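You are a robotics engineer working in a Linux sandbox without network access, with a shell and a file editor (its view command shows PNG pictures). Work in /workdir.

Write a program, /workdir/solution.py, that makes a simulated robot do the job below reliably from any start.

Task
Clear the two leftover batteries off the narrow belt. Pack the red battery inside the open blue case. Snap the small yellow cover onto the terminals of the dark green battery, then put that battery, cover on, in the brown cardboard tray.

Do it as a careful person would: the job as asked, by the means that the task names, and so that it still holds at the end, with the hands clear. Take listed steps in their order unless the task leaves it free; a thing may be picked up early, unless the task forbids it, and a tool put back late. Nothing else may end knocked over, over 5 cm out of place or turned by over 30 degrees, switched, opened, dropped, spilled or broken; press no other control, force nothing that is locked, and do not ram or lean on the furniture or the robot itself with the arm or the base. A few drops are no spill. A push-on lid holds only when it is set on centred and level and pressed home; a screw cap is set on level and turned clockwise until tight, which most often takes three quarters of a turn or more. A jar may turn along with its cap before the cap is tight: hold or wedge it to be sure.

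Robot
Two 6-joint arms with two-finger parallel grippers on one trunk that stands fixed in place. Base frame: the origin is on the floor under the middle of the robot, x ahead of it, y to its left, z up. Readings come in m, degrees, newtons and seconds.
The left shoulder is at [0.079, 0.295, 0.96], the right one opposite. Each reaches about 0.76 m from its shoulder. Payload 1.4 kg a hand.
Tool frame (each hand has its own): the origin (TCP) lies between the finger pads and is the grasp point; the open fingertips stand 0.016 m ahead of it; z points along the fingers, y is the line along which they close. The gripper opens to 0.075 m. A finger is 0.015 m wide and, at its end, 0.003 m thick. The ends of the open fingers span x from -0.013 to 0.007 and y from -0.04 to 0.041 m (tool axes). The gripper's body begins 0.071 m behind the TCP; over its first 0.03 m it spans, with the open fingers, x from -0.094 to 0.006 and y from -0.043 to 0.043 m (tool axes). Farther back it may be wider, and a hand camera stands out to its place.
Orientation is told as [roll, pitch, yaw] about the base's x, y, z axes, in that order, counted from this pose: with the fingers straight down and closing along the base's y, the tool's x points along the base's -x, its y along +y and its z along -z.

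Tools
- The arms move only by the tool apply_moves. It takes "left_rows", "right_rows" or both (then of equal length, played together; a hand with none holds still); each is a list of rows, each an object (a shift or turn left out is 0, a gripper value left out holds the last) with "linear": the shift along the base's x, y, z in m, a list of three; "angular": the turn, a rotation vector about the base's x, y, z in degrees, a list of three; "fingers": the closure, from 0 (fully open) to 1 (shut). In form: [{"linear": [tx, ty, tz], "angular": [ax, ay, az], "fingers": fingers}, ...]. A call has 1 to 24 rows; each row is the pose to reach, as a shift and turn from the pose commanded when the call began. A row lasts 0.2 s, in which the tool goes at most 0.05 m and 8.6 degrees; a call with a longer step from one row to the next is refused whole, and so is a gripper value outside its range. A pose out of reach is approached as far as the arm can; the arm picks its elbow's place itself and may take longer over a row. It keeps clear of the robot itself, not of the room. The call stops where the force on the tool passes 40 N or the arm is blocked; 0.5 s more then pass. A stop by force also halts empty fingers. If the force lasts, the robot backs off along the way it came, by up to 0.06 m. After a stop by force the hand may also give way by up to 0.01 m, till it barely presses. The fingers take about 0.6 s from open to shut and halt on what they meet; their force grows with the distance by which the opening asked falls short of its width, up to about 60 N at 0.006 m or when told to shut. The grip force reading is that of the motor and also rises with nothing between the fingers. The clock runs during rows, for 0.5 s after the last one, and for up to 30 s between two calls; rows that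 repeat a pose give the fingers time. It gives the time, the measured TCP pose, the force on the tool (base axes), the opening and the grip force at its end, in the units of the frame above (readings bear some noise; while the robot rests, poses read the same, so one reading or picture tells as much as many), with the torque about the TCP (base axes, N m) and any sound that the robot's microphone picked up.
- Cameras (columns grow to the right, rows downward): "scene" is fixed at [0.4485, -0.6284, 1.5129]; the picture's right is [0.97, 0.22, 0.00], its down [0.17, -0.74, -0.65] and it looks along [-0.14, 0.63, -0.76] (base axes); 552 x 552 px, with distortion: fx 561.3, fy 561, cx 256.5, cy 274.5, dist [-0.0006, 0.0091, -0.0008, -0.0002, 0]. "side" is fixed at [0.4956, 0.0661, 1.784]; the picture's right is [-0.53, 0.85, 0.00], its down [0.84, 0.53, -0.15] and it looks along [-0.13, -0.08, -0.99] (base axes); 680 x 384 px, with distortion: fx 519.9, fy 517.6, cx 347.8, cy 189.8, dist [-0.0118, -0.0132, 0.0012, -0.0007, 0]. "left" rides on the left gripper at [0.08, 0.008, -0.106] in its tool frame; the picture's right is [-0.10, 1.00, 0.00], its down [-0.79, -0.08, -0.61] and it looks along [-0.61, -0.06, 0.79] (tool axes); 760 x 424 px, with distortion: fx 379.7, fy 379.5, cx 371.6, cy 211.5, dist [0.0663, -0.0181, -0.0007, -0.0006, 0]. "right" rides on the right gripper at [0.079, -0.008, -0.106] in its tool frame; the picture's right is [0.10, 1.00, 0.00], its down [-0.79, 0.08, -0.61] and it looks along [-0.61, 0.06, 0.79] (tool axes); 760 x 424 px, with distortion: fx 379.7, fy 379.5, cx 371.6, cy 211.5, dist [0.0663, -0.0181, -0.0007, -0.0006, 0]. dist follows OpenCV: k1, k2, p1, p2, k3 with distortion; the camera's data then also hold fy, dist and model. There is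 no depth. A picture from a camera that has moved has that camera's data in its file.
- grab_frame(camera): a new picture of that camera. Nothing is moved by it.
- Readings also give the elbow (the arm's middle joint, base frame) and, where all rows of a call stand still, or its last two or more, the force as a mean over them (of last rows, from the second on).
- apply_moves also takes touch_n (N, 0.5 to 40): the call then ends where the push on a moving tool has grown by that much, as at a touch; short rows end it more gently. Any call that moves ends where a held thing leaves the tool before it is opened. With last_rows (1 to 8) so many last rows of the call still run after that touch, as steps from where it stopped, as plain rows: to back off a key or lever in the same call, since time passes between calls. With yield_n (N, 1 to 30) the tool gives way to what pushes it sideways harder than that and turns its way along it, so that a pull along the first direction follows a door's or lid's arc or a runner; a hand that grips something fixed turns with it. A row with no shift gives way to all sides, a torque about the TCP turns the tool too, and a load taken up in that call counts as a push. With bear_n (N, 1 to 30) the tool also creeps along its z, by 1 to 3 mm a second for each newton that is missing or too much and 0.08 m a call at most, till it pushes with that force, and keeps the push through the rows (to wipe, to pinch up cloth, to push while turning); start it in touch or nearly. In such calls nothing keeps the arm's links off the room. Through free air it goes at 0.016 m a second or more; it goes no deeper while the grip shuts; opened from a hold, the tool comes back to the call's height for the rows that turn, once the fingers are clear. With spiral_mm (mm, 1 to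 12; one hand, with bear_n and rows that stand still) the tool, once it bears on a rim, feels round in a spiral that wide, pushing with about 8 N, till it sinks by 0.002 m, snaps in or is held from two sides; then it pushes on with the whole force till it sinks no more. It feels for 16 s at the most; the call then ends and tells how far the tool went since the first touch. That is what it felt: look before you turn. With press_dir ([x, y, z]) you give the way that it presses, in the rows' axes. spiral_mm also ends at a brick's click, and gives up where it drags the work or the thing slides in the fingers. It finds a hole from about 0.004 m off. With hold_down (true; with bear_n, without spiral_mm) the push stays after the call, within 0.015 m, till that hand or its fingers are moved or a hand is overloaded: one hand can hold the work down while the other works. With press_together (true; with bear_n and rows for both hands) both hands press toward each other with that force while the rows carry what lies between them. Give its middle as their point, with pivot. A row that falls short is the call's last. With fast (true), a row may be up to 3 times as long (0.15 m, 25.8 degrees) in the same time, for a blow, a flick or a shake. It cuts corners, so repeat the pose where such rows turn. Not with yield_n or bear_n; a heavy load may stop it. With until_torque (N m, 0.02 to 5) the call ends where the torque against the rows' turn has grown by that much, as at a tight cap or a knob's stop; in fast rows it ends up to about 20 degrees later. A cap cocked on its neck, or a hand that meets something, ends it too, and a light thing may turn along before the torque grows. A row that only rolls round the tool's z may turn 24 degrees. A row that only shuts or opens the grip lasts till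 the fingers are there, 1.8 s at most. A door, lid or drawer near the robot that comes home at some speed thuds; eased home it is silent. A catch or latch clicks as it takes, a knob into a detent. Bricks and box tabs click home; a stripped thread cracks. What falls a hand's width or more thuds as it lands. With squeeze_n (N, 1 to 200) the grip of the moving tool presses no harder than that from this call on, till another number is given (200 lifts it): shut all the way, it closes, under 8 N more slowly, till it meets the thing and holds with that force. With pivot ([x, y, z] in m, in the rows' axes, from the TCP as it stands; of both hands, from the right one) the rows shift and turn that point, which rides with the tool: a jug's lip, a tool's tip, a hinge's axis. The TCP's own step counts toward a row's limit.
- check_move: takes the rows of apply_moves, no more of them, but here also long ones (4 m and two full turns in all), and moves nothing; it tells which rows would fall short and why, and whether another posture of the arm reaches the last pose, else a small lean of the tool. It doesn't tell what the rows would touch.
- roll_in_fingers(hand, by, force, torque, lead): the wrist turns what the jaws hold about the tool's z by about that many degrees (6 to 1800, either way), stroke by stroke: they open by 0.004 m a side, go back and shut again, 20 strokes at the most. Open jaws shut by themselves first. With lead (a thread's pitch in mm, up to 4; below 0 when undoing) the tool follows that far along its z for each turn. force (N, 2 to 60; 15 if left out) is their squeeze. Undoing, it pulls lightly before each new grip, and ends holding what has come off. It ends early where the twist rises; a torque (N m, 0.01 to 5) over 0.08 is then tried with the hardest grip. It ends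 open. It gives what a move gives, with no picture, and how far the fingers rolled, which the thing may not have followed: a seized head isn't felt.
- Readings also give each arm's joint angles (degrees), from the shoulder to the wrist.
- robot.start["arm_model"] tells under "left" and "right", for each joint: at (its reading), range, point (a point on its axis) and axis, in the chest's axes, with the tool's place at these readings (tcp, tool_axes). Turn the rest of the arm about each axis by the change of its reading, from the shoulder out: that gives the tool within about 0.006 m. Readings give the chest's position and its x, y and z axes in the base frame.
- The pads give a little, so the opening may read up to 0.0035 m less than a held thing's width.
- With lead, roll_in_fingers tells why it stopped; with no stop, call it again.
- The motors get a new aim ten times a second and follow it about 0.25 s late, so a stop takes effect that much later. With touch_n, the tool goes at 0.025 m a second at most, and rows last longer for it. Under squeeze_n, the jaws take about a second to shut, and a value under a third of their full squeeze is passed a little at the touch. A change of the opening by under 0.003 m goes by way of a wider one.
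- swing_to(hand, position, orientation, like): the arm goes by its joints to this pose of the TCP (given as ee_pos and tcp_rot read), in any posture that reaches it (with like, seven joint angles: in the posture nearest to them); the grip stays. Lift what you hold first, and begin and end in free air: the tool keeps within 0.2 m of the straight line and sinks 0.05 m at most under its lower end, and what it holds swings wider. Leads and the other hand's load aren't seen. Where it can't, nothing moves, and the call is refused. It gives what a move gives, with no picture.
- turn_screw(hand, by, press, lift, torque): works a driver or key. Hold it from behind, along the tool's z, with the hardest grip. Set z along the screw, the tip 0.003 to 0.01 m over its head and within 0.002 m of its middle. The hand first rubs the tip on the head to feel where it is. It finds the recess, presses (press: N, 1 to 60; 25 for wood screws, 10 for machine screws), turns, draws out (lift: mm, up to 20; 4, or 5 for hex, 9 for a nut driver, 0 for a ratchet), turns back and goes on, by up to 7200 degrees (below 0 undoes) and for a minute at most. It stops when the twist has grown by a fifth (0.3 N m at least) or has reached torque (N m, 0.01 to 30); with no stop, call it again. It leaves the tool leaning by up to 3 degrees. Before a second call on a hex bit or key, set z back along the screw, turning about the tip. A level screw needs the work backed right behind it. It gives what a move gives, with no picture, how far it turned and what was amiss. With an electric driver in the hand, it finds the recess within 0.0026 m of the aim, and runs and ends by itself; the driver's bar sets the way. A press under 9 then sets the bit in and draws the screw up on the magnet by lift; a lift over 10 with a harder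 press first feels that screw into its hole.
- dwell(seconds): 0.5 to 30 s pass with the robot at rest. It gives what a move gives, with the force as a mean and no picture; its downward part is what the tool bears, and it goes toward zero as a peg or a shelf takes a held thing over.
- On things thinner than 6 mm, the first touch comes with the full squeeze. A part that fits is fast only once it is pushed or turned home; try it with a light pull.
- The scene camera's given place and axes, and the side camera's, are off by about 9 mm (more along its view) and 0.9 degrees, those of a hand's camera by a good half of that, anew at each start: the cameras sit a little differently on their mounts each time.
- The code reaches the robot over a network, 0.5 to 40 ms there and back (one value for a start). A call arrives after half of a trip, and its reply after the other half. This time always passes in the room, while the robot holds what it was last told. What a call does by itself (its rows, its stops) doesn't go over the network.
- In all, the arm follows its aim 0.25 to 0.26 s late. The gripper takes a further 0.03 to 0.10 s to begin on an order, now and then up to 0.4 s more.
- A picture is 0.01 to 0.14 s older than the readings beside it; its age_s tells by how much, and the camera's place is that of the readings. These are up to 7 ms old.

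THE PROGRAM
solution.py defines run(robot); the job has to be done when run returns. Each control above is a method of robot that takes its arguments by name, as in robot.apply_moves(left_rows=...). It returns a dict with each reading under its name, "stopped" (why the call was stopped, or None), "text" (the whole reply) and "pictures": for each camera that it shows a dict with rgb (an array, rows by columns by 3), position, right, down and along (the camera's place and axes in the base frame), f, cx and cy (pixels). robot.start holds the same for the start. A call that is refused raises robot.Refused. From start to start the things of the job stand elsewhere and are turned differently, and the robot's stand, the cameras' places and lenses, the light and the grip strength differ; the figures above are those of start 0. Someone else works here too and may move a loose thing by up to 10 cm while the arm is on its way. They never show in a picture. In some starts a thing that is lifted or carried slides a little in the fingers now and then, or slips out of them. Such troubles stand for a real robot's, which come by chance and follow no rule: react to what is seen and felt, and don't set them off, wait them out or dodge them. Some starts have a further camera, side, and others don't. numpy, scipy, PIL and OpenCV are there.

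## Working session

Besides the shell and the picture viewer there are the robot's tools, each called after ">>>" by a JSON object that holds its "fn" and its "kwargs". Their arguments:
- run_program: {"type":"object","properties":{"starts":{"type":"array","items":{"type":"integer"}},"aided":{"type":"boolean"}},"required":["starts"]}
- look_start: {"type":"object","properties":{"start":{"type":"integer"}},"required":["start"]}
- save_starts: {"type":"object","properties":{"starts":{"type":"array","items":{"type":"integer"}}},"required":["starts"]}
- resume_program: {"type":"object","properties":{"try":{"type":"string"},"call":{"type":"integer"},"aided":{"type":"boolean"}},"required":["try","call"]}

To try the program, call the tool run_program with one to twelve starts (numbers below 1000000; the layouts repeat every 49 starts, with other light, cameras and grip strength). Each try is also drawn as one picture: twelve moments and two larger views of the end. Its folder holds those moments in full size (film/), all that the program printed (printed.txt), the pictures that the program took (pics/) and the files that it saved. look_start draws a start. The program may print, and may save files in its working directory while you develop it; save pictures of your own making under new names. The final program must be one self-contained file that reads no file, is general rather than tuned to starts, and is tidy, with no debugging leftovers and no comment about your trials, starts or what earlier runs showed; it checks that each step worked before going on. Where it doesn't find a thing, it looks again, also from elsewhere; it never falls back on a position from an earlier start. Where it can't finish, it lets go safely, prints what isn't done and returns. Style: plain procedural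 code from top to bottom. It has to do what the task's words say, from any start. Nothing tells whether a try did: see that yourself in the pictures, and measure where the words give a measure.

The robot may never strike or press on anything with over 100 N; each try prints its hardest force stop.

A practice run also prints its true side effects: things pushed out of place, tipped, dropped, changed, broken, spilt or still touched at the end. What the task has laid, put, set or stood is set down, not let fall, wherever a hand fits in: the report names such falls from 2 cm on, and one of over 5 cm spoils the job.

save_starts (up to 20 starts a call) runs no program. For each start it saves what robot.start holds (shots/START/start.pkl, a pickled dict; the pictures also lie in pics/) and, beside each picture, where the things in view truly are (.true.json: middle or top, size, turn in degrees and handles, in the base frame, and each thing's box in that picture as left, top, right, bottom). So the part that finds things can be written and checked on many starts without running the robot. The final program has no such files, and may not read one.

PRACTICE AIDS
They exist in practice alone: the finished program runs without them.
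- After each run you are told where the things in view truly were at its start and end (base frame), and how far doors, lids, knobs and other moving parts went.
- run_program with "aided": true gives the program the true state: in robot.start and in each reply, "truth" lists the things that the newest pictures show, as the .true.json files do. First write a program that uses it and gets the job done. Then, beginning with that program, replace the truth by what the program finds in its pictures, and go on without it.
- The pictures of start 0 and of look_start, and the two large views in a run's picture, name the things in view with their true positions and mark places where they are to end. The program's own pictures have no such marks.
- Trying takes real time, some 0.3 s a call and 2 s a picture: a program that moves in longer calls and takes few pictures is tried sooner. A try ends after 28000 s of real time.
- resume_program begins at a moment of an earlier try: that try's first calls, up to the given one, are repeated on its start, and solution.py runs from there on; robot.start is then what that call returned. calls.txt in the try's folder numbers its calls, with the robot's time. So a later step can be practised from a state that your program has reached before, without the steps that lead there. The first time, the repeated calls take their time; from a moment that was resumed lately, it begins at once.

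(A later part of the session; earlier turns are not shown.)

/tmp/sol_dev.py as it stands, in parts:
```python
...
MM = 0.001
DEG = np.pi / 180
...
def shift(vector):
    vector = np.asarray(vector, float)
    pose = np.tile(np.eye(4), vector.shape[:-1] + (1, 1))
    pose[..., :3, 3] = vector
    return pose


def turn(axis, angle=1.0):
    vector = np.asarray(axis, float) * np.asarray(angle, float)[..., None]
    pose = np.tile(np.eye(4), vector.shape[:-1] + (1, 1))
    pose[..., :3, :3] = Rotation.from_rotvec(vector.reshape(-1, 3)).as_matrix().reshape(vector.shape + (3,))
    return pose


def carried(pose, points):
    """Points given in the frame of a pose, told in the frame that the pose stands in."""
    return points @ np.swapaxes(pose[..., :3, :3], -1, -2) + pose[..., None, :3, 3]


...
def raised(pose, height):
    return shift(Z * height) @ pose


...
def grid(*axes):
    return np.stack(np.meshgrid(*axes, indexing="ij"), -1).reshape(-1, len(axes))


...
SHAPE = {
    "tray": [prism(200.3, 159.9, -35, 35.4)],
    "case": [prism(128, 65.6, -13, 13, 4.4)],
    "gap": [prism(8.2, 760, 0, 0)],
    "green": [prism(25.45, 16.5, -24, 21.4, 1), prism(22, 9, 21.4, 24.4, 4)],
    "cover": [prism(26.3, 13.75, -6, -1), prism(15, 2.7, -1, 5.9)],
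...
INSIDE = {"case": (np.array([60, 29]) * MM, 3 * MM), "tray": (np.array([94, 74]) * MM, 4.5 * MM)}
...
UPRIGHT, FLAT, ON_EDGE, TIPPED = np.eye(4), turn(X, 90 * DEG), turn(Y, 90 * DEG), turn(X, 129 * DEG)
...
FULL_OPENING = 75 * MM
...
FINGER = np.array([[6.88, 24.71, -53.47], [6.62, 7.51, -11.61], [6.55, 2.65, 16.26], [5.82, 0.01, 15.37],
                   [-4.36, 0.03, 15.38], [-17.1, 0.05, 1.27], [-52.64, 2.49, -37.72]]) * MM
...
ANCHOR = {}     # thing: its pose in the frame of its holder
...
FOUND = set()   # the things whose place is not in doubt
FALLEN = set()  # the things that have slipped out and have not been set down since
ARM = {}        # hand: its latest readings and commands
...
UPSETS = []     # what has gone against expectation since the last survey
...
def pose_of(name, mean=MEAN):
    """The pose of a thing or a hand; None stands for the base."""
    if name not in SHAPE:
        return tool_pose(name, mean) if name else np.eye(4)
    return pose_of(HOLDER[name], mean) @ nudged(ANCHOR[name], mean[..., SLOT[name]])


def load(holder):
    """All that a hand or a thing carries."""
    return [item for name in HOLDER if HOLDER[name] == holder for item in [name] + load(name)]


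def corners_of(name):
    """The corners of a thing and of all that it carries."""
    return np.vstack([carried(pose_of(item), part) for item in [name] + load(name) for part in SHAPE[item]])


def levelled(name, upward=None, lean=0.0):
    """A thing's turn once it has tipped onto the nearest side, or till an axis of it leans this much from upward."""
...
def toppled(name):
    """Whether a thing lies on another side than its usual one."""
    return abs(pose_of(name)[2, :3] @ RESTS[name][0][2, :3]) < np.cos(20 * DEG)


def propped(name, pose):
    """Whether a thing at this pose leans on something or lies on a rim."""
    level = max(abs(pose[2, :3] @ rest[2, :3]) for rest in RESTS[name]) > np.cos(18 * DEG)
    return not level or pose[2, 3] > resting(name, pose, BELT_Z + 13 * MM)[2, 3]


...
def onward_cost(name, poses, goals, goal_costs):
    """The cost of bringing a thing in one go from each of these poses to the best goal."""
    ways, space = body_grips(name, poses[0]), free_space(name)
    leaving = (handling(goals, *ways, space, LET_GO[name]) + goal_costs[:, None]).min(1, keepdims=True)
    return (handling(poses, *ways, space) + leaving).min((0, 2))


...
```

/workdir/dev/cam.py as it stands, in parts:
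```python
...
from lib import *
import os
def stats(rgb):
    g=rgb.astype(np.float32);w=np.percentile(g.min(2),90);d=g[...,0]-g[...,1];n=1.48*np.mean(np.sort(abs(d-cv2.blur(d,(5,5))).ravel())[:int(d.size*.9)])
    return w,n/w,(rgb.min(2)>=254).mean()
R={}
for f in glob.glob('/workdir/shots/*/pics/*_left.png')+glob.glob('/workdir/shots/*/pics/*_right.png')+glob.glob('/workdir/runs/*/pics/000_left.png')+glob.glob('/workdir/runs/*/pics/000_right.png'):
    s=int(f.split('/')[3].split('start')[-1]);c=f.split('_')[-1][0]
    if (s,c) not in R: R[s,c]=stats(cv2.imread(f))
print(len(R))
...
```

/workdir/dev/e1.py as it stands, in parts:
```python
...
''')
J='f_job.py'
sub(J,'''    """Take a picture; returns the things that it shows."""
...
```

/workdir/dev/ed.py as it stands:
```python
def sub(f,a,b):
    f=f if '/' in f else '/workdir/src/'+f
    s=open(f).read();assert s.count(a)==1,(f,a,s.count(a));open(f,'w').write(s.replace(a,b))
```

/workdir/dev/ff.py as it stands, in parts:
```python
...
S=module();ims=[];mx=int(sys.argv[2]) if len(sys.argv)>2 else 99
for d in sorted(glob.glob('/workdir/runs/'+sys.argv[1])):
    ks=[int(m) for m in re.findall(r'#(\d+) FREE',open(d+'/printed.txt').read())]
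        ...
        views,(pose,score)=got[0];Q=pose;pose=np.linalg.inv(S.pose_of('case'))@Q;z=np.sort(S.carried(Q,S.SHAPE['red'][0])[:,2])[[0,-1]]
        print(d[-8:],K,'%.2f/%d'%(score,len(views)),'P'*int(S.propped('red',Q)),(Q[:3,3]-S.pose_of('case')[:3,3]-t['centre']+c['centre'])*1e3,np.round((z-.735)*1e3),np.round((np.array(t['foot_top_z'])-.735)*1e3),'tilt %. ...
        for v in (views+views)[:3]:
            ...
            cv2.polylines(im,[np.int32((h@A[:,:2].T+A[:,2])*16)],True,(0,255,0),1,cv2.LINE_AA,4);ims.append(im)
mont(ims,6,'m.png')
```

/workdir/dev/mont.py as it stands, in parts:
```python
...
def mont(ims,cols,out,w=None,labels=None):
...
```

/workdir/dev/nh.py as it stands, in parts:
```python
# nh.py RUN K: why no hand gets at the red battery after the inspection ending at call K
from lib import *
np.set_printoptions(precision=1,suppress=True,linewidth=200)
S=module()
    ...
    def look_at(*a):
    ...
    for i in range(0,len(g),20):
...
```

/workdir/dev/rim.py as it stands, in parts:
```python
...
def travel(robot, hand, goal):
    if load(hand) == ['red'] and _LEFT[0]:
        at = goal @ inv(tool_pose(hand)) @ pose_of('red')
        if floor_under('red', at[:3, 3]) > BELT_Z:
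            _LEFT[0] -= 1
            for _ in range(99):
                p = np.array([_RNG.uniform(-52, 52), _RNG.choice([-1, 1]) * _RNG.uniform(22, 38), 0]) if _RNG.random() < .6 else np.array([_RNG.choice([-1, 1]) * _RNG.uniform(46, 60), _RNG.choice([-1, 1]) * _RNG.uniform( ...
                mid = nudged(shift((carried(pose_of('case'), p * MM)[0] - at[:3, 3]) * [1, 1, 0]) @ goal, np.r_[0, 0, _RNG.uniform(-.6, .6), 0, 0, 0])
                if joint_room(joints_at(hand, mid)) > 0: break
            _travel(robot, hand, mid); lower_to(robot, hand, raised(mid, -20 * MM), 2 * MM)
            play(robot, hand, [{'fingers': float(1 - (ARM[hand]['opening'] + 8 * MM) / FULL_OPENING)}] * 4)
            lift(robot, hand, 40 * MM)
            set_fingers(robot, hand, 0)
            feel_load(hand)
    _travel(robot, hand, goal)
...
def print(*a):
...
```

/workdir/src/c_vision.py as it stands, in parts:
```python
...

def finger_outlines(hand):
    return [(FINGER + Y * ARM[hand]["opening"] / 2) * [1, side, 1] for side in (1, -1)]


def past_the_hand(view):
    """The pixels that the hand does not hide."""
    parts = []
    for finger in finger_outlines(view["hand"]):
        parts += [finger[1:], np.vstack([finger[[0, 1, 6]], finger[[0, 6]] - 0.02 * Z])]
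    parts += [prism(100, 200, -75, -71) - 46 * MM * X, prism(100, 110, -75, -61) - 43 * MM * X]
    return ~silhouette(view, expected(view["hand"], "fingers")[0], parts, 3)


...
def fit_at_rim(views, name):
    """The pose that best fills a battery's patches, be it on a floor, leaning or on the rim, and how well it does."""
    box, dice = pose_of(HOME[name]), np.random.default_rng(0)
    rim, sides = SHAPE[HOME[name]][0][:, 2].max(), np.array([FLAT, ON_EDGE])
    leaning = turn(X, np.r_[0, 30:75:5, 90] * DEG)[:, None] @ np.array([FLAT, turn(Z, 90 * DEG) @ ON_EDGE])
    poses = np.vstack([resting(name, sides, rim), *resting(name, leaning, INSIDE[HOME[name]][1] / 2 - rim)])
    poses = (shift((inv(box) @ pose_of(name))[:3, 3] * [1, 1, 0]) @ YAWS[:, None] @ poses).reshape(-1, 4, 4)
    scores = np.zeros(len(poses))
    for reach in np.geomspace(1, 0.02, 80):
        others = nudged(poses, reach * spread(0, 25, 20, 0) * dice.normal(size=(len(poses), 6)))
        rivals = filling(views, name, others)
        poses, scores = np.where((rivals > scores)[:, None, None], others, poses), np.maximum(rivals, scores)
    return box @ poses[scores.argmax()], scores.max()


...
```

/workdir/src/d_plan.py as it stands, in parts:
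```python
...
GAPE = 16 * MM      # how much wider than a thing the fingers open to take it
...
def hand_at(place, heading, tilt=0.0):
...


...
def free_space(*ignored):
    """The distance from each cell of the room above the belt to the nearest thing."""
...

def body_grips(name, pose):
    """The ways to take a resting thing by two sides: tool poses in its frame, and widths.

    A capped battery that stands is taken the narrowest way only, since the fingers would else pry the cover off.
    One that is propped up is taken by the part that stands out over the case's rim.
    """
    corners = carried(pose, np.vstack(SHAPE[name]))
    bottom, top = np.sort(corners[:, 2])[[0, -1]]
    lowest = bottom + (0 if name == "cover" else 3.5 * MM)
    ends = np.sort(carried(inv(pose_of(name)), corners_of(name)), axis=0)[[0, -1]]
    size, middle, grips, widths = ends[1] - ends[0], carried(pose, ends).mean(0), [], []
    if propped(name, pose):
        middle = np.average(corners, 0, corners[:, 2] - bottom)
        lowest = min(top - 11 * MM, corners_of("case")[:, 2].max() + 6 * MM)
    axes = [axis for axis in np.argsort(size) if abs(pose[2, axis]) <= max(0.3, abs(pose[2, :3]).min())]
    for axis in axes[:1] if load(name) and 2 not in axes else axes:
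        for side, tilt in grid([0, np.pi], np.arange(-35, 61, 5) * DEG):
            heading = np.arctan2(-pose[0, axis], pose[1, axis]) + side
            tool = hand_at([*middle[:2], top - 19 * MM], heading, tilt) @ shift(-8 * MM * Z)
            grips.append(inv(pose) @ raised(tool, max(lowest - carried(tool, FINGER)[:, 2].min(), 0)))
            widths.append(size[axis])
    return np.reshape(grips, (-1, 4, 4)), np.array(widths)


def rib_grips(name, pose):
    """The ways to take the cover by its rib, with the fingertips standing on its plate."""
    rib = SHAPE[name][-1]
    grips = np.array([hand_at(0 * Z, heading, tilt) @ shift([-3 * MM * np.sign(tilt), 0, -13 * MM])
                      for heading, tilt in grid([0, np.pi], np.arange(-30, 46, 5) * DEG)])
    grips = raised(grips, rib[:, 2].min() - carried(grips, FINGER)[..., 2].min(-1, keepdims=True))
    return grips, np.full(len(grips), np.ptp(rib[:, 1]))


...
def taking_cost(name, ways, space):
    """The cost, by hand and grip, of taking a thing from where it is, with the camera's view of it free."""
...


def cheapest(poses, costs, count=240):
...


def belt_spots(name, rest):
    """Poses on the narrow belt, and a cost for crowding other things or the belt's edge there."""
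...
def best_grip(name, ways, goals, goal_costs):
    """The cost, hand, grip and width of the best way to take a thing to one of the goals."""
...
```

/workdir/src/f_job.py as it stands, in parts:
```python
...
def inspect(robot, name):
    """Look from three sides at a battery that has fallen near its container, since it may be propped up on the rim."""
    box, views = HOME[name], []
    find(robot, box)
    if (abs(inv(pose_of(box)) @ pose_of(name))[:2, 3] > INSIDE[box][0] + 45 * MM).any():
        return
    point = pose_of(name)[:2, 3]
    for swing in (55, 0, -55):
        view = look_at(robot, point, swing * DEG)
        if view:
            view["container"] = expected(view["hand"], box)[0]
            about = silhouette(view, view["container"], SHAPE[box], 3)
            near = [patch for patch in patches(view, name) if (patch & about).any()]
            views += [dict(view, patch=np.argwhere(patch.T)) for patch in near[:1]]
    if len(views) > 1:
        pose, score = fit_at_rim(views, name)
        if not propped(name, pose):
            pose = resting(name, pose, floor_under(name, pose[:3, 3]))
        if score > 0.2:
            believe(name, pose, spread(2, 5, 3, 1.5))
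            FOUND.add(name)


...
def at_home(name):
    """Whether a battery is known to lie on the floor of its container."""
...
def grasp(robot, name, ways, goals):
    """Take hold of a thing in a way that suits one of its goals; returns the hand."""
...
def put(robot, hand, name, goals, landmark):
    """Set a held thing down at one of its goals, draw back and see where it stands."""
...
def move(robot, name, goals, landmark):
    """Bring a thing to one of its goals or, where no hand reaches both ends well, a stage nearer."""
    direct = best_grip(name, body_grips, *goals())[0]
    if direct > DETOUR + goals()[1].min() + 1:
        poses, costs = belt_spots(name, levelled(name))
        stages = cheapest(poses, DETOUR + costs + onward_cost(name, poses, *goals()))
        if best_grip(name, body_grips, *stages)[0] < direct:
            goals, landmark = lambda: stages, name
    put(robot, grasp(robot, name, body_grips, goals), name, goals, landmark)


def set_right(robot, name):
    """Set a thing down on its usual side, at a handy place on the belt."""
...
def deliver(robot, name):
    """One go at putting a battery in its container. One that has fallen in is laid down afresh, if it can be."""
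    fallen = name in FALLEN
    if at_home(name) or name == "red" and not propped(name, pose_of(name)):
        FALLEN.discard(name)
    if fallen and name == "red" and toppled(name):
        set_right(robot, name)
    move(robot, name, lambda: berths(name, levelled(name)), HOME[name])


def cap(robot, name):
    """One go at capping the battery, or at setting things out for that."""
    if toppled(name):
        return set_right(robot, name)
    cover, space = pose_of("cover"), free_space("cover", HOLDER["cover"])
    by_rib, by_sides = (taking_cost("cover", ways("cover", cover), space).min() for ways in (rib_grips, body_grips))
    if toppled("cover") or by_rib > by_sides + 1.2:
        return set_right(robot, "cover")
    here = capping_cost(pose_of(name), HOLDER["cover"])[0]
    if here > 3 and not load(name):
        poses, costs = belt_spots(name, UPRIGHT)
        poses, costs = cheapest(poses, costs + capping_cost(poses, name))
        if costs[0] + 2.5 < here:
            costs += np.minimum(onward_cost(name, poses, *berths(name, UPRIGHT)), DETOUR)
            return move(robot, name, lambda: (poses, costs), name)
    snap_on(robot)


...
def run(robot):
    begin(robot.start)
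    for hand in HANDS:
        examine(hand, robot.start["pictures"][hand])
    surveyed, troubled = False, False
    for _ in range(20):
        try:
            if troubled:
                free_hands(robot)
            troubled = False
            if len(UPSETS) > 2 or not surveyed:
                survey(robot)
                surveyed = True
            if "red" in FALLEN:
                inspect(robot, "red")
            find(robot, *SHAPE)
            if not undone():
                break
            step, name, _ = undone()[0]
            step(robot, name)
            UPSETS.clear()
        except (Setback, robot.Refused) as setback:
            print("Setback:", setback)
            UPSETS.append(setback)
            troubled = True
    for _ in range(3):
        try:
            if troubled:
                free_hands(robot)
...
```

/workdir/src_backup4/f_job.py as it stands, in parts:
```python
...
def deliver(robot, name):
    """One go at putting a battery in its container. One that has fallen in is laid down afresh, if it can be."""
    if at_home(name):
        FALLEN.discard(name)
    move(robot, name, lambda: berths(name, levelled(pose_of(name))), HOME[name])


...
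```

```bash
cd /workdir/dev; python3 - <<'E'
from ed import sub
s=open('../src/d_plan.py').read()
a=s.index('def body_grips');b=s.index('def rib_grips')
s=s[:a]+'''def body_grips(name, pose, skews=UPRIGHT[None]):
    """The ways to take a resting thing by two sides: tool poses in its frame, and widths.

    A capped battery that stands is taken the narrowest way only, since the fingers would else pry the cover off.
    One that is propped up is taken by the part that stands out over the case's rim.
    """
    corners = carried(pose, np.vstack(SHAPE[name]))
    bottom, top = np.sort(corners[:, 2])[[0, -1]]
    lowest = bottom + (0 if name == "cover" else 3.5 * MM)
    ends = np.sort(carried(inv(pose_of(name)), corners_of(name)), axis=0)[[0, -1]]
    size, aim, grips, widths = ends[1] - ends[0], np.r_[carried(pose, ends).mean(0)[:2], top - 19 * MM], [], []
    if propped(name, pose):
        aim = np.average(corners, 0, corners[:, 2] - bottom)
        aim[2] = min(top - 3 * MM, corners_of("case")[:, 2].max() + 14 * MM)
    axes = [axis for axis in np.argsort(size) if abs(pose[2, axis]) <= max(0.3, abs(pose[2, :3]).min())]
    for axis in axes[:1] if load(name) and 2 not in axes else axes:
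        fingers = np.vstack(finger_outlines(size[axis] + GAPE))
        for side, tilt in grid([0, np.pi], np.arange(-35, 61, 5) * DEG):
            tools = hand_at(aim, np.arctan2(-pose[0, axis], pose[1, axis]) + side, tilt) @ skews @ shift(-8 * MM * Z)
            too_low = lowest - carried(tools, fingers)[..., 2].min(-1, keepdims=True)
            grips += list(inv(pose) @ raised(tools, np.maximum(too_low, 0)))
            widths += [size[axis]] * len(tools)
    return np.array(grips), np.array(widths)


def skewed_grips(name, pose):
    """The handiest grips that are a little aslant or off the middle, for a thing that allows no proper one."""
    skews = grid(*[[-1, 0, 1]] * 3)
    slant = turn(X, 15 * DEG * skews[:, 2])
    skews[:, 2] = abs(skews[:, 2])
    grips, widths = body_grips(name, pose, slant @ shift(skews * [6, 4, 4] * MM))
    cost = taking_cost(name, (grips, widths), free_space(name)).min(0) + np.resize(abs(skews).sum(1), len(grips))
    return cheapest(grips, cost, 20)[0], cheapest(widths, cost, 20)[0]


'''+s[b:]
open('../src/d_plan.py','w').write(s)
s=open('../src/c_vision.py').read()
s=s.replace('finger_outlines(view["hand"])','finger_outlines(ARM[view["hand"]]["opening"])').replace('''def finger_outlines(hand):
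    return [(FINGER + Y * ARM[hand]["opening"] / 2)''','''def finger_outlines(opening):
    return [(FINGER + Y * opening / 2)''')
open('../src/c_vision.py','w').write(s)
sub('f_job.py','''    direct = best_grip(name, body_grips, *goals())[0]
''','''    ways, direct = body_grips, best_grip(name, body_grips, *goals())[0]
''')
sub('f_job.py','''        if best_grip(name, body_grips, *stages)[0] < direct:
            goals, landmark = lambda: stages, name
    put(robot, grasp(robot, name, body_grips, goals), name, goals, landmark)
''','''        staged = best_grip(name, body_grips, *stages)[0]
        if staged <= direct:
            goals, landmark = lambda: stages, name
        if staged == direct == np.inf and not at_home(name):
            ways = skewed_grips
    put(robot, grasp(robot, name, ways, goals), name, goals, landmark)
''')
sub('f_job.py','by_rib > by_sides + 1.2','by_rib >= by_sides + 1.2')
sub('f_job.py','''            if "red" in FALLEN:
''','''            if "red" in set(ANCHOR) - (FOUND - FALLEN):
''')
sub('f_job.py','if score > 0.2:','if score > 0.25:')
sub('f_job.py','''    for swing in (55, 0, -55):
        view = look_at(robot, point, swing * DEG)
''','''    for swing in (45, -10, -65):
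        view = look_at(robot, point, (swing + 10 * len(UPSETS)) * DEG)
''')
sub('f_job.py','''at a battery that has fallen near its container, since it may be propped up on the rim."""''','''for a battery that was lost near its container, as it may be propped up on the rim."""''')
sub('/workdir/dev/rim.py',"8 * MM) / FULL_OPENING","14 * MM) / FULL_OPENING")
s=open('nh.py').read();s+="    t=time.time();r=S.best_grip('red',S.skewed_grips,*S.cheapest(*S.belt_spots('red',S.levelled('red'))));print('skewed',r[0],r[3],r[2][:3,3]*1e3,r[2][:3,1],time.time()-t)\n";open('nh.py','w').write(s)
E
awk 'length>120{print FILENAME": "FNR}' ../src/*.py; OMP_NUM_THREADS=1 timeout 300 python3 nh.py 038_start146 105 038_start150 129 | grep skewed;  OMP_NUM_THREADS=1 timeout 500 python3 ff.py '038_*145'; python3 mk.py hook.py foot.py rim.py
```

```text
skewed 6.530329185910902 0.017700000000000063 [-8.3  4.  -8.4] [0. 1. 0.] 0.7401528358459473
skewed inf 0.025500000000000078 [ -5.   11.3 -23.9] [-1.  -0.3 -0.1] 0.6887099742889404
start145 40 0.02/3  [-46.3 -85.5  10.9] [ 2. 47.] [ 0. 26.] tilt 90/90 2s
start145 176 0.18/3 P [ 1.2 -1.1  7.3] [ 1. 39.] [ 4. 21.] tilt 30/0 2s
1645 lines
unused ['_N']
```

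View /workdir/dev/m.png

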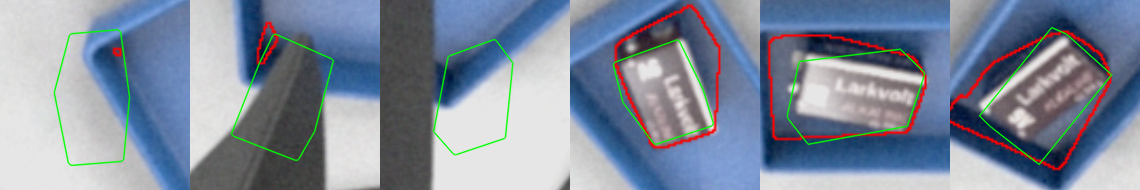

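```bash
cd /workdir/dev; python3 - <<'E'
s=open('ff.py').read()
s=s.replace("for d in sorted(","""import os
TH=float(os.environ.get('TH',9));_pt=S.patches
def pt(view,name):
    if 'container' in view:
        r,g,b=view['channels'];view['colour']['red']&=(g-r<TH*(g+.02))
    return _pt(view,name)
S.patches=pt
for d in sorted(""",1)
s=s.replace("        print(d[-8:],K,'%.2f","        if 'TH' in os.environ: print('%.2f:%.0f'%(score,abs(z-t['foot_top_z']).max()*1e3),end=' ');continue\n        print(d[-8:],K,'%.2f").replace("mont(ims","ims and mont(ims")
open('ff.py','w').write(s)
s=open('nh.py').read();s+="    print('skewed take',S.taking_cost('red',S.skewed_grips('red',P),sp).min());po,co=S.belt_spots('red',S.levelled('red'));st=S.cheapest(po,5+co+S.onward_cost('red',po,po,co));print('skewed staged',S.best_grip('red',S.skewed_grips,*st)[0])\n";open('nh.py','w').write(s)
E
export OMP_NUM_THREADS=1; (for t in 9 0.35; do echo TH $t $(TH=$t timeout 250 python3 ff.py '03[78]_*' 3); done) & (for t in 0.25 0.17; do echo TH $t $(TH=$t timeout 250 python3 ff.py '03[78]_*' 3); done); wait; timeout 300 python3 nh.py 038_start150 129 | grep skewed
```

```text
TH 0.25 0.51:3 0.37:15 0.41:2 0.47:1 0.42:3 0.53:2 0.50:1 0.02:23 0.25:18 0.55:1 0.41:2 0.53:1 0.52:1 0.67:0 0.46:1 0.64:3
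TH 9 0.55:3 0.49:4 0.40:2 0.47:1 0.57:3 0.58:2 0.43:1 0.02:21 0.18:18 0.60:1 0.41:2 0.55:1 0.52:1 0.66:0 0.47:1 0.75:3
TH 0.17 0.45:3 0.39:15 0.39:2 0.42:1 0.37:3 0.51:2 0.52:1 start145 40 none [0.735, 0.761] 0.33:18 0.54:1 0.41:2 0.49:1 0.52:1 0.69:0 0.43:1 0.60:3
TH 0.35 0.53:3 0.46:4 0.41:2 0.47:1 0.48:3 0.55:2 0.49:1 0.02:21 0.23:18 0.59:1 0.41:2 0.55:1 0.52:1 0.66:0 0.47:1 0.72:3
skewed inf 0.025500000000000078 [ -5.   11.3 -23.9] [-1.  -0.3 -0.1] 0.8467061519622803
skewed take 5.591736731334344
skewed staged 13.910152582392525
```

```bash
cd /workdir/dev; python3 - <<'E'
s=open('ff.py').read()
s=s.replace("S.patches=pt","""S.patches=pt;_fl=S.filling;BEST={}
def fl(views,name,poses):
    r=_fl(views,name,poses);low=poses[:,2,3]<.003
    BEST['l']=max(BEST.get('l',0),r[low].max());BEST['p']=max(BEST.get('p',0),r[~low].max());return r
S.filling=fl""")
s=s.replace("print('%.2f:%.0f'%(score,abs(z-t['foot_top_z']).max()*1e3),end=' ');","print('%s%.2f/%.2f'%('LP'[t['foot_top_z'][1]>.77],BEST['l'],BEST['p']),end=' ');BEST.clear();")
open('ff.py','w').write(s)
E
export OMP_NUM_THREADS=1; TH=9 timeout 400 python3 ff.py '03[678]_*' 3
```

```text
L0.27/0.23 L0.50/0.36 L0.38/0.26 L0.49/0.33 L0.55/0.45 L0.49/0.26 P0.11/0.40 P0.09/0.47 L0.57/0.29 L0.58/0.32 P0.28/0.43 L0.02/0.02 L0.18/0.18 P0.11/0.60 L0.41/0.25 P0.09/0.55 P0.09/0.52 P0.28/0.66 P0.10/0.47 L0.75/0.44 
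```

```bash
cd /workdir/dev; python3 - <<'E'
from ed import sub
sub('c_vision.py','''    return box @ poses[scores.argmax()], scores.max()
''','''    scores[poses[:, 2, 3] > rim / 3] *= 0.8     # it is likelier to lie than to stand out over the rim
    return box @ poses[scores.argmax()], scores.max()
''')
sub('f_job.py','if score > 0.25:','if score > 0.17:')
E
python3 mk.py hook.py foot.py rim.py
```

```text
1646 lines
unused ['_N']
```

>>> {"fn": "run_program", "kwargs": {"starts": [144,146,150,151,152,153,154,155], "aided": true}}

```text
start 144: the program ran to its end; ended at 319 s after 217 calls; force stops 0; side effects: none; picture: runs/039_start144/film.png
truly, at the start (base frame, m): block battery middle [0.513, 0.189, 0.744], turned -160.0 degrees; blue battery case top [0.579, 0.353, 0.738], turned 122.0 degrees; used battery middle [0.485, 0.087, 0.759], turned -137.0 degrees; shipping tray top [0.561, -0.259, 0.739], turned 86.0 degrees; terminal cover middle [0.52, -0.05, 0.741], turned -90.0 degrees; shipping tray middle [0.561, -0.259, 0.77], turned 86.0 degrees; battery case middle [0.579, 0.353, 0.748], turned 122.0 degrees
truly, at the end (base frame, m): block battery middle [0.579, 0.352, 0.748], turned 41.0 degrees; blue battery case top [0.579, 0.353, 0.738], turned 122.0 degrees; used battery middle [0.485, 0.087, 0.759], turned -137.0 degrees; shipping tray top [0.561, -0.259, 0.739], turned 86.0 degrees; shipping tray middle [0.561, -0.259, 0.77], turned 86.0 degrees; battery case middle [0.579, 0.353, 0.748], turned 122.0 degrees
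truly, parts that move: infeed mode selector turns from -35 (shut) to 35 (open) degrees: -35 at the start, -35 to -35 on the way, -35 at the end; infeed start button slides from 0 (shut) to 3 (open) mm: -0 at the start, -0 to -0 on the way, -0 at the end; infeed emergency stop slides from 0 (shut) to 6 (open) mm: 0 at the start, 0 to 0 on the way, 0 at the end
#42 FREE 0.44/3 P [ 0.8  0.3 -0. ] [26. 44.] [26. 43.]
#82 FREE 0.11/3  [ 1.6 -1.7  1.3] [ 2. 27.] [ 0. 26.]
#134 Setback: stopped in row 7 (left hand): the held thing left the tool; the commanded pose is now the measured one
#182 FREE 0.31/3 P [ 0.   1.7 -0.1] [26. 44.] [26. 43.]
#10 survey:0 #76 survey:0 #176 survey:0 #216 red:0 | calls 217 pics 53 cpu 53

start 146: the program ran to its end; ended at 260 s after 155 calls; force stops 0; side effects: none; picture: runs/039_start146/film.png
truly, at the start (base frame, m): block battery middle [0.52, 0.158, 0.744], turned -2.0 degrees; blue battery case top [0.512, 0.285, 0.738], turned 18.0 degrees; used battery middle [0.538, -0.042, 0.759], turned -163.0 degrees; shipping tray top [0.503, -0.412, 0.74], turned -84.0 degrees; terminal cover middle [0.47, -0.15, 0.741], turned -90.0 degrees; battery case middle [0.512, 0.285, 0.748], turned 18.0 degrees; shipping tray middle [0.503, -0.412, 0.771], turned -84.0 degrees
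truly, at the end (base frame, m): block battery middle [0.55, 0.277, 0.752], turned -44.0 degrees; blue battery case top [0.514, 0.288, 0.738], turned 16.0 degrees; used battery middle [0.538, -0.042, 0.759], turned -163.0 degrees; shipping tray top [0.503, -0.412, 0.74], turned -84.0 degrees; shipping tray middle [0.503, -0.412, 0.771], turned -84.0 degrees; battery case middle [0.514, 0.288, 0.748], turned 16.0 degrees; terminal cover middle [0.47, -0.15, 0.741], turned -90.0 degrees
truly, parts that move: infeed mode selector turns from -35 (shut) to 35 (open) degrees: -35 at the start, -35 to -35 on the way, -35 at the end; infeed start button slides from 0 (shut) to 3 (open) mm: -0 at the start, -0 to -0 on the way, -0 at the end; infeed emergency stop slides from 0 (shut) to 6 (open) mm: 0 at the start, 0 to 0 on the way, 0 at the end
#12 Setback: the red battery is not where it was
#54 FREE 0.52/3  [ 3.   0.5 -2.7] [ 2. 27.] [ 4. 30.]
#120 FREE 0.37/3 P [ 2.8 -0.6 -5.8] [ 2. 40.] [ 4. 48.]
#133 Setback: the fingers have missed the red battery
#153 FREE 0.52/3  [ 0.6  0.1 -2.9] [ 2. 28.] [ 4. 30.]
#153 Setback: no hand gets at the red battery
#10 survey:0 #48 survey:0 #147 survey:0 | calls 155 pics 41 cpu 53

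start 150: the program ran to its end; ended at 242 s after 153 calls; force stops 0; side effects: none; picture: runs/039_start150/film.png
truly, at the start (base frame, m): block battery middle [0.54, 0.063, 0.744], turned -82.0 degrees; blue battery case top [0.589, 0.183, 0.738], turned 66.0 degrees; used battery middle [0.61, 0.006, 0.759], turned -132.0 degrees; shipping tray top [0.546, -0.372, 0.74], turned 5.0 degrees; terminal cover middle [0.52, -0.1, 0.741], turned -90.0 degrees; shipping tray middle [0.546, -0.372, 0.771], turned 5.0 degrees
truly, at the end (base frame, m): block battery middle [0.621, 0.206, 0.752], turned -19.0 degrees; blue battery case top [0.592, 0.184, 0.738], turned 64.0 degrees; used battery middle [0.61, 0.006, 0.759], turned -132.0 degrees; shipping tray top [0.546, -0.372, 0.74], turned 5.0 degrees; shipping tray middle [0.546, -0.372, 0.771], turned 5.0 degrees; terminal cover middle [0.52, -0.1, 0.741], turned -90.0 degrees; battery case middle [0.592, 0.184, 0.748], turned 64.0 degrees
truly, parts that move: infeed mode selector turns from -35 (shut) to 35 (open) degrees: -35 at the start, -35 to -35 on the way, -35 at the end; infeed start button slides from 0 (shut) to 3 (open) mm: -0 at the start, -0 to -0 on the way, -0 at the end; infeed emergency stop slides from 0 (shut) to 6 (open) mm: 0 at the start, 0 to 0 on the way, 0 at the end
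#23 Setback: stopped in row 5 (left hand): the held thing left the tool; the commanded pose is now the measured one
#78 FREE 0.37/3 P [-0.4  1.8 -0.3] [26. 44.] [26. 43.]
#113 FREE 0.60/3  [ 0.   1.7 -2.6] [ 2. 19.] [ 4. 21.]
#129 Setback: stopped in row 7 (left hand): the held thing left the tool; the commanded pose is now the measured one
#151 FREE 0.66/3  [ 3.1  1.3 -2.8] [ 1. 27.] [ 4. 30.]
#151 Setback: no hand gets at the red battery
#10 survey:0 #72 survey:0 #145 survey:1 | calls 153 pics 37 cpu 47

start 151: the program ran to its end; ended at 493 s after 335 calls; force stops 0; side effects: none; picture: runs/039_start151/film.png
truly, at the start (base frame, m): block battery middle [0.458, 0.106, 0.744], turned 128.0 degrees; blue battery case top [0.485, 0.248, 0.738], turned -116.0 degrees; used battery middle [0.451, 0.038, 0.759], turned -58.0 degrees; shipping tray top [0.449, -0.36, 0.739], turned -89.0 degrees; terminal cover middle [0.42, -0.1, 0.741], turned -90.0 degrees; shipping tray middle [0.449, -0.36, 0.77], turned -89.0 degrees; battery case middle [0.485, 0.248, 0.748], turned -116.0 degrees
truly, at the end (base frame, m): block battery middle [0.485, 0.248, 0.752], turned 72.0 degrees; blue battery case top [0.485, 0.248, 0.738], turned -115.0 degrees; used battery middle [0.451, 0.038, 0.759], turned -58.0 degrees; shipping tray top [0.449, -0.36, 0.739], turned -89.0 degrees; shipping tray middle [0.449, -0.36, 0.77], turned -89.0 degrees; battery case middle [0.485, 0.248, 0.748], turned -115.0 degrees; terminal cover middle [0.42, -0.1, 0.741], turned -90.0 degrees
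truly, parts that move: infeed mode selector turns from -35 (shut) to 35 (open) degrees: -35 at the start, -35 to -35 on the way, -35 at the end; infeed start button slides from 0 (shut) to 3 (open) mm: -0 at the start, -0 to -0 on the way, -0 at the end; infeed emergency stop slides from 0 (shut) to 6 (open) mm: 0 at the start, 0 to 0 on the way, 0 at the end
#43 FREE 0.42/3 P [ 0.1 -0.9 -0.4] [ 2. 42.] [ 2. 42.]
#110 FREE 0.24/3 P [-1.4 -1.   0.1] [26. 44.] [26. 43.]
#157 FREE 0.27/2  [ 0.6 -1.7  1.5] [ 2. 28.] [ 0. 26.]
#188 FREE 0.25/3 P [-0.7 -1.4  0. ] [26. 52.] [26. 52.]
#228 Setback: the red battery has moved
#244 Setback: the red battery lies on another side than it seemed to
#265 Setback: stopped in row 11 (left hand): the held thing left the tool; the commanded pose is now the measured one
#287 FREE 0.04/2  [-14.3  18.9   1. ] [ 1. 27.] [ 0. 26.]
#289 Setback: the red battery is not where it was
#10 survey:0 #150 red:1 #242 survey:0 #281 survey:0 #334 red:0 | calls 335 pics 83 cpu 95

start 152: the program ran to its end; ended at 192 s after 123 calls; force stops 0; side effects: none; picture: runs/039_start152/film.png
truly, at the start (base frame, m): block battery middle [0.523, 0.174, 0.744], turned -133.0 degrees; blue battery case top [0.51, 0.321, 0.738], turned 57.0 degrees; used battery middle [0.578, 0.089, 0.759], turned -91.0 degrees; shipping tray top [0.497, -0.229, 0.74], turned -105.0 degrees; terminal cover middle [0.47, -0.05, 0.741], turned -90.0 degrees; shipping tray middle [0.497, -0.229, 0.771], turned -105.0 degrees; battery case middle [0.51, 0.321, 0.748], turned 57.0 degrees
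truly, at the end (base frame, m): block battery middle [0.514, 0.322, 0.752], turned 139.0 degrees; blue battery case top [0.508, 0.322, 0.738], turned 58.0 degrees; used battery middle [0.578, 0.089, 0.759], turned -91.0 degrees; shipping tray top [0.497, -0.229, 0.74], turned -105.0 degrees; battery case middle [0.508, 0.322, 0.748], turned 58.0 degrees; shipping tray middle [0.497, -0.229, 0.771], turned -105.0 degrees; terminal cover middle [0.47, -0.05, 0.741], turned -90.0 degrees
truly, parts that move: infeed mode selector turns from -35 (shut) to 35 (open) degrees: -35 at the start, -35 to -35 on the way, -35 at the end; infeed start button slides from 0 (shut) to 3 (open) mm: -0 at the start, -0 to -0 on the way, -0 at the end; infeed emergency stop slides from 0 (shut) to 6 (open) mm: 0 at the start, 0 to 0 on the way, 0 at the end
#40 FREE 0.48/3 P [ 0.3 -1.5 -2.5] [ 1. 41.] [ 4. 43.]
#117 FREE 0.53/3  [ 2.8  0.6 -2.8] [ 1. 26.] [ 4. 30.]
#119 Setback: no hand gets at the red battery
#10 survey:1 #111 survey:0 | calls 123 pics 31 cpu 35

start 153: the program ran to its end; ended at 220 s after 132 calls; force stops 0; side effects: none; picture: runs/039_start153/film.png
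truly, at the start (base frame, m): block battery middle [0.544, 0.048, 0.744], turned -88.0 degrees; blue battery case top [0.552, 0.323, 0.738], turned 116.0 degrees; used battery middle [0.524, 0.107, 0.759], turned 172.0 degrees; shipping tray top [0.501, -0.309, 0.74], turned 114.0 degrees; terminal cover middle [0.47, -0.1, 0.741], turned -90.0 degrees; shipping tray middle [0.501, -0.309, 0.771], turned 114.0 degrees; tape measure middle [0.624, 0.1, 0.768], turned -90.0 degrees; battery case middle [0.552, 0.323, 0.748], turned 116.0 degrees
truly, at the end (base frame, m): block battery middle [0.541, 0.35, 0.748], turned -107.0 degrees; blue battery case top [0.552, 0.323, 0.738], turned 116.0 degrees; used battery middle [0.524, 0.107, 0.759], turned 172.0 degrees; shipping tray top [0.501, -0.309, 0.74], turned 114.0 degrees; shipping tray middle [0.501, -0.309, 0.771], turned 114.0 degrees; battery case middle [0.552, 0.323, 0.748], turned 116.0 degrees; terminal cover middle [0.47, -0.1, 0.741], turned -90.0 degrees
truly, parts that move: infeed start button slides from 0 (shut) to 3 (open) mm: -0 at the start, -0 to -0 on the way, -0 at the end; infeed mode selector turns from -35 (shut) to 35 (open) degrees: -35 at the start, -35 to -35 on the way, -35 at the end; infeed emergency stop slides from 0 (shut) to 6 (open) mm: 0 at the start, 0 to 0 on the way, 0 at the end
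#28 Setback: stopped in row 1 (left hand): the held thing left the tool; the commanded pose is now the measured one
#38 Setback: the red battery is not where it was
#84 FREE 0.46/3 P [1.2 1.5 0. ] [26. 44.] [26. 43.]
#114 FREE 0.50/3  [ 4.1  2.3 -2.5] [ 1. 19.] [ 4. 21.]
#114 Setback: no hand gets at the red battery
#131 FREE 0.49/3  [ 1.1  1.7 -2.5] [ 1. 19.] [ 4. 21.]
#10 survey:0 #78 survey:0 #125 survey:0 | calls 132 pics 37 cpu 47

start 154: the program ran to its end; ended at 145 s after 90 calls; force stops 0; side effects: none; picture: runs/039_start154/film.png
truly, at the start (base frame, m): block battery middle [0.53, 0.015, 0.744], turned 35.0 degrees; blue battery case top [0.591, 0.18, 0.738], turned -13.0 degrees; used battery middle [0.579, -0.042, 0.759], turned 36.0 degrees; shipping tray top [0.543, -0.29, 0.74], turned -101.0 degrees; terminal cover middle [0.52, -0.15, 0.741], turned -90.0 degrees; shipping tray middle [0.543, -0.29, 0.771], turned -101.0 degrees
truly, at the end (base frame, m): block battery middle [0.57, 0.177, 0.748], turned 86.0 degrees; blue battery case top [0.591, 0.18, 0.738], turned -13.0 degrees; used battery middle [0.579, -0.042, 0.759], turned 36.0 degrees; shipping tray top [0.543, -0.29, 0.74], turned -101.0 degrees; shipping tray middle [0.543, -0.29, 0.771], turned -101.0 degrees; terminal cover middle [0.52, -0.15, 0.741], turned -90.0 degrees; battery case middle [0.591, 0.18, 0.748], turned -13.0 degrees
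truly, parts that move: infeed mode selector turns from -35 (shut) to 35 (open) degrees: -35 at the start, -35 to -35 on the way, -35 at the end; infeed start button slides from 0 (shut) to 3 (open) mm: -0 at the start, -0 to -0 on the way, -0 at the end; infeed emergency stop slides from 0 (shut) to 6 (open) mm: 0 at the start, 0 to 0 on the way, 0 at the end; infeed main switch turns from 0 (shut) to 90 (open) degrees: 90 at the start, 90 to 90 on the way, 90 at the end
#47 FREE 0.32/3 P [-2.   0.1  0.1] [26. 44.] [26. 43.]
#88 FREE 0.46/3  [-3.1 -2.  -2.6] [ 1. 19.] [ 4. 21.]
#88 Setback: no hand gets at the red battery
#10 survey:0 #82 survey:1 | calls 90 pics 22 cpu 30

start 155: the program ran to its end; ended at 79 s after 46 calls; force stops 0; side effects: none; picture: runs/039_start155/film.png
truly, at the start (base frame, m): block battery middle [0.61, 0.025, 0.744], turned -177.0 degrees; blue battery case top [0.562, 0.266, 0.738], turned -139.0 degrees; used battery middle [0.578, 0.098, 0.759], turned -29.0 degrees; shipping tray top [0.58, -0.396, 0.739], turned -96.0 degrees; battery case middle [0.562, 0.266, 0.748], turned -139.0 degrees; terminal cover middle [0.52, -0.1, 0.741], turned -90.0 degrees
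truly, at the end (base frame, m): block battery middle [0.54, 0.263, 0.748], turned 121.0 degrees; blue battery case top [0.562, 0.266, 0.738], turned -139.0 degrees; used battery middle [0.578, 0.098, 0.759], turned -29.0 degrees; shipping tray top [0.58, -0.396, 0.739], turned -96.0 degrees; shipping tray middle [0.58, -0.396, 0.77], turned -96.0 degrees; battery case middle [0.562, 0.266, 0.748], turned -139.0 degrees; terminal cover middle [0.52, -0.1, 0.741], turned -90.0 degrees
#44 FREE 0.56/3  [-0.6  0.1 -2.6] [ 1. 19.] [ 4. 21.]
#44 Setback: no hand gets at the red battery
#10 survey:0 | calls 46 pics 11 cpu 15
```

```bash
cd /workdir/dev; python3 tr.py 039_start152 116 123 | cut -c1-120; python3 - <<'E'
from ed import sub
sub('f_job.py','''    fallen = name in FALLEN
    if at_home(name) or name == "red" and not propped(name, pose_of(name)):
        FALLEN.discard(name)
    if fallen and name == "red" and toppled(name):
        set_right(robot, name)
''','''    if at_home(name):
        FALLEN.discard(name)
''')
sub('f_job.py','''            step(robot, name)
''','''            if name == "red" and toppled(name) and attempt < 6:     # it lies best in the case when flat
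                set_right(robot, name)
            step(robot, name)
''')
sub('f_job.py','''    for _ in range(20):
        try:''','''    for attempt in range(24):
        try:''')
sub('f_job.py','and not at_home(name):','and not (landmark in INSIDE and at_home(name)):')
E
cp -r ../src ../src_backup8; OMP_NUM_THREADS=1 timeout 300 python3 nh.py 039_start152 117 039_start150 151 039_start146 153| cut -c1-130
```

```text
== 039_start152
 #117 l [ 0.6 -0.4 0.6] gre colour red 89/100 s1
FREE 0.53/3 [ 2.8 0.6 -2.8] [ 1. 26.] [ 4. 30.]
#117 best_grip -> red inf left w18 (0.528 0.320 0.757 h-133 t-35)
#117 best_grip -> red 19.8 left w45 (0.528 0.326 0.759 h-43 t35)
#117 best_grip -> red 19.8 left w45 (0.528 0.326 0.759 h-43 t35)
 #119 l [ 1.6 -0.1 -1.8] red 69/100 s0
#119 best_grip -> red inf left w18 (0.527 0.320 0.757 h-134 t-35)
Setback: no hand gets at the red battery
039_start152 [[-1.   0.2  0. ]
 [ 5.2 -7.1  3.4]] toppled True
w18 h-133 room [ -9  -9 -10 -12 -15 -19 -23 -28 -34 -42] gap [-1 -1 -1 -1 -1 -1 -1 -1 -1 -1]
w18 h47 room [-22 -16  -9   2  14  21  27  30  26  23] gap [-1 -1 -1 -1 -1 -1 -1 -1 -1  1]
w45 h137 room [-10 -10 -12 -14 -17 -21 -25 -30 -36 -42] gap [-1  1  1  2  5  3  1  1  1  1]
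w45 h-43 room [-22 -15  -9   3  14  21  27  31  27  24] gap [-1 -1 -1 -1 -1  1  1  3  5  4]
take 7.41844408979944 to belt 10.261363919102186 home 11.473476424715734
skewed 4.219685138437616 0.044500000000000206 [-15.8  -6.6   4.9] [-0.2 -0.1 -1. ] 0.9158244132995605
skewed take 2.0613672677941186
skewed staged 9.871592998954814
039_start150 [[ -1.    0.2   0. ]
 [-35.   18.6   3. ]] toppled True
w18 h53 room [-15 -10  -8  -8  -8  -8  -8  -8  -8   3] gap [-1 -1 -1 -1  1 -1 -1 -1 -1 -1]
w18 h-127 room [ -8  -8  -8  -8  -8  -8 -11 -17 -25 -33] gap [-1 -1 -1 -1 -1 -1 -1 -1 -1 -1]
w45 h-37 room [-25 -17 -10  -8  -8  -8  -8  12  21  27] gap [-1 -1 -1 -1 -1 -1  1 -1 -1 -1]
w45 h143 room [-32 -31 -31 -32 -33 -35 -38 -41 -44 -48] gap [-1 -1 -1 -1 -1 -1 -1 -1 -1 -1]
take inf to belt inf home inf
skewed inf 0.044500000000000095 [-7.8  4.6  4. ] [-0.  0.  1.] 0.7493295669555664
skewed take 8.09821678788751
skewed staged 16.452042912042078
039_start146 [[ -1.   -0.    0. ]
 [ 32.6 -19.8   2.3]] toppled True
w18 h-165 room [-47 -46 -47 -47 -49 -50 -52 -54 -57 -59] gap [ 1  1  1  1  1  1  1 -1 -1 -1]
w18 h15 room [-21 -13  -9  -9   9  20  29  27  22  17] gap [-1 -1 -1 -1 -1 -1  1  1  1  1]
w45 h105 room [ 21  21  21  19  15  11   6   0 -15 -23] gap [-1 -1 -1 -1 -1 -1 -1 -1 -1 -1]
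w45 h-75 room [-9 -9  2  9 14 17 19 21 22 22] gap [-1 -1 -1 -1 -1 -1 -1 -1 -1 -1]
take inf to belt inf home inf
skewed 6.503613284897576 0.017700000000000077 [-11.9   2.8   2.5] [ 0.2 -1.  -0.1] 0.9705300331115723
skewed take 4.857685728124157
skewed staged 12.064707715884946
```

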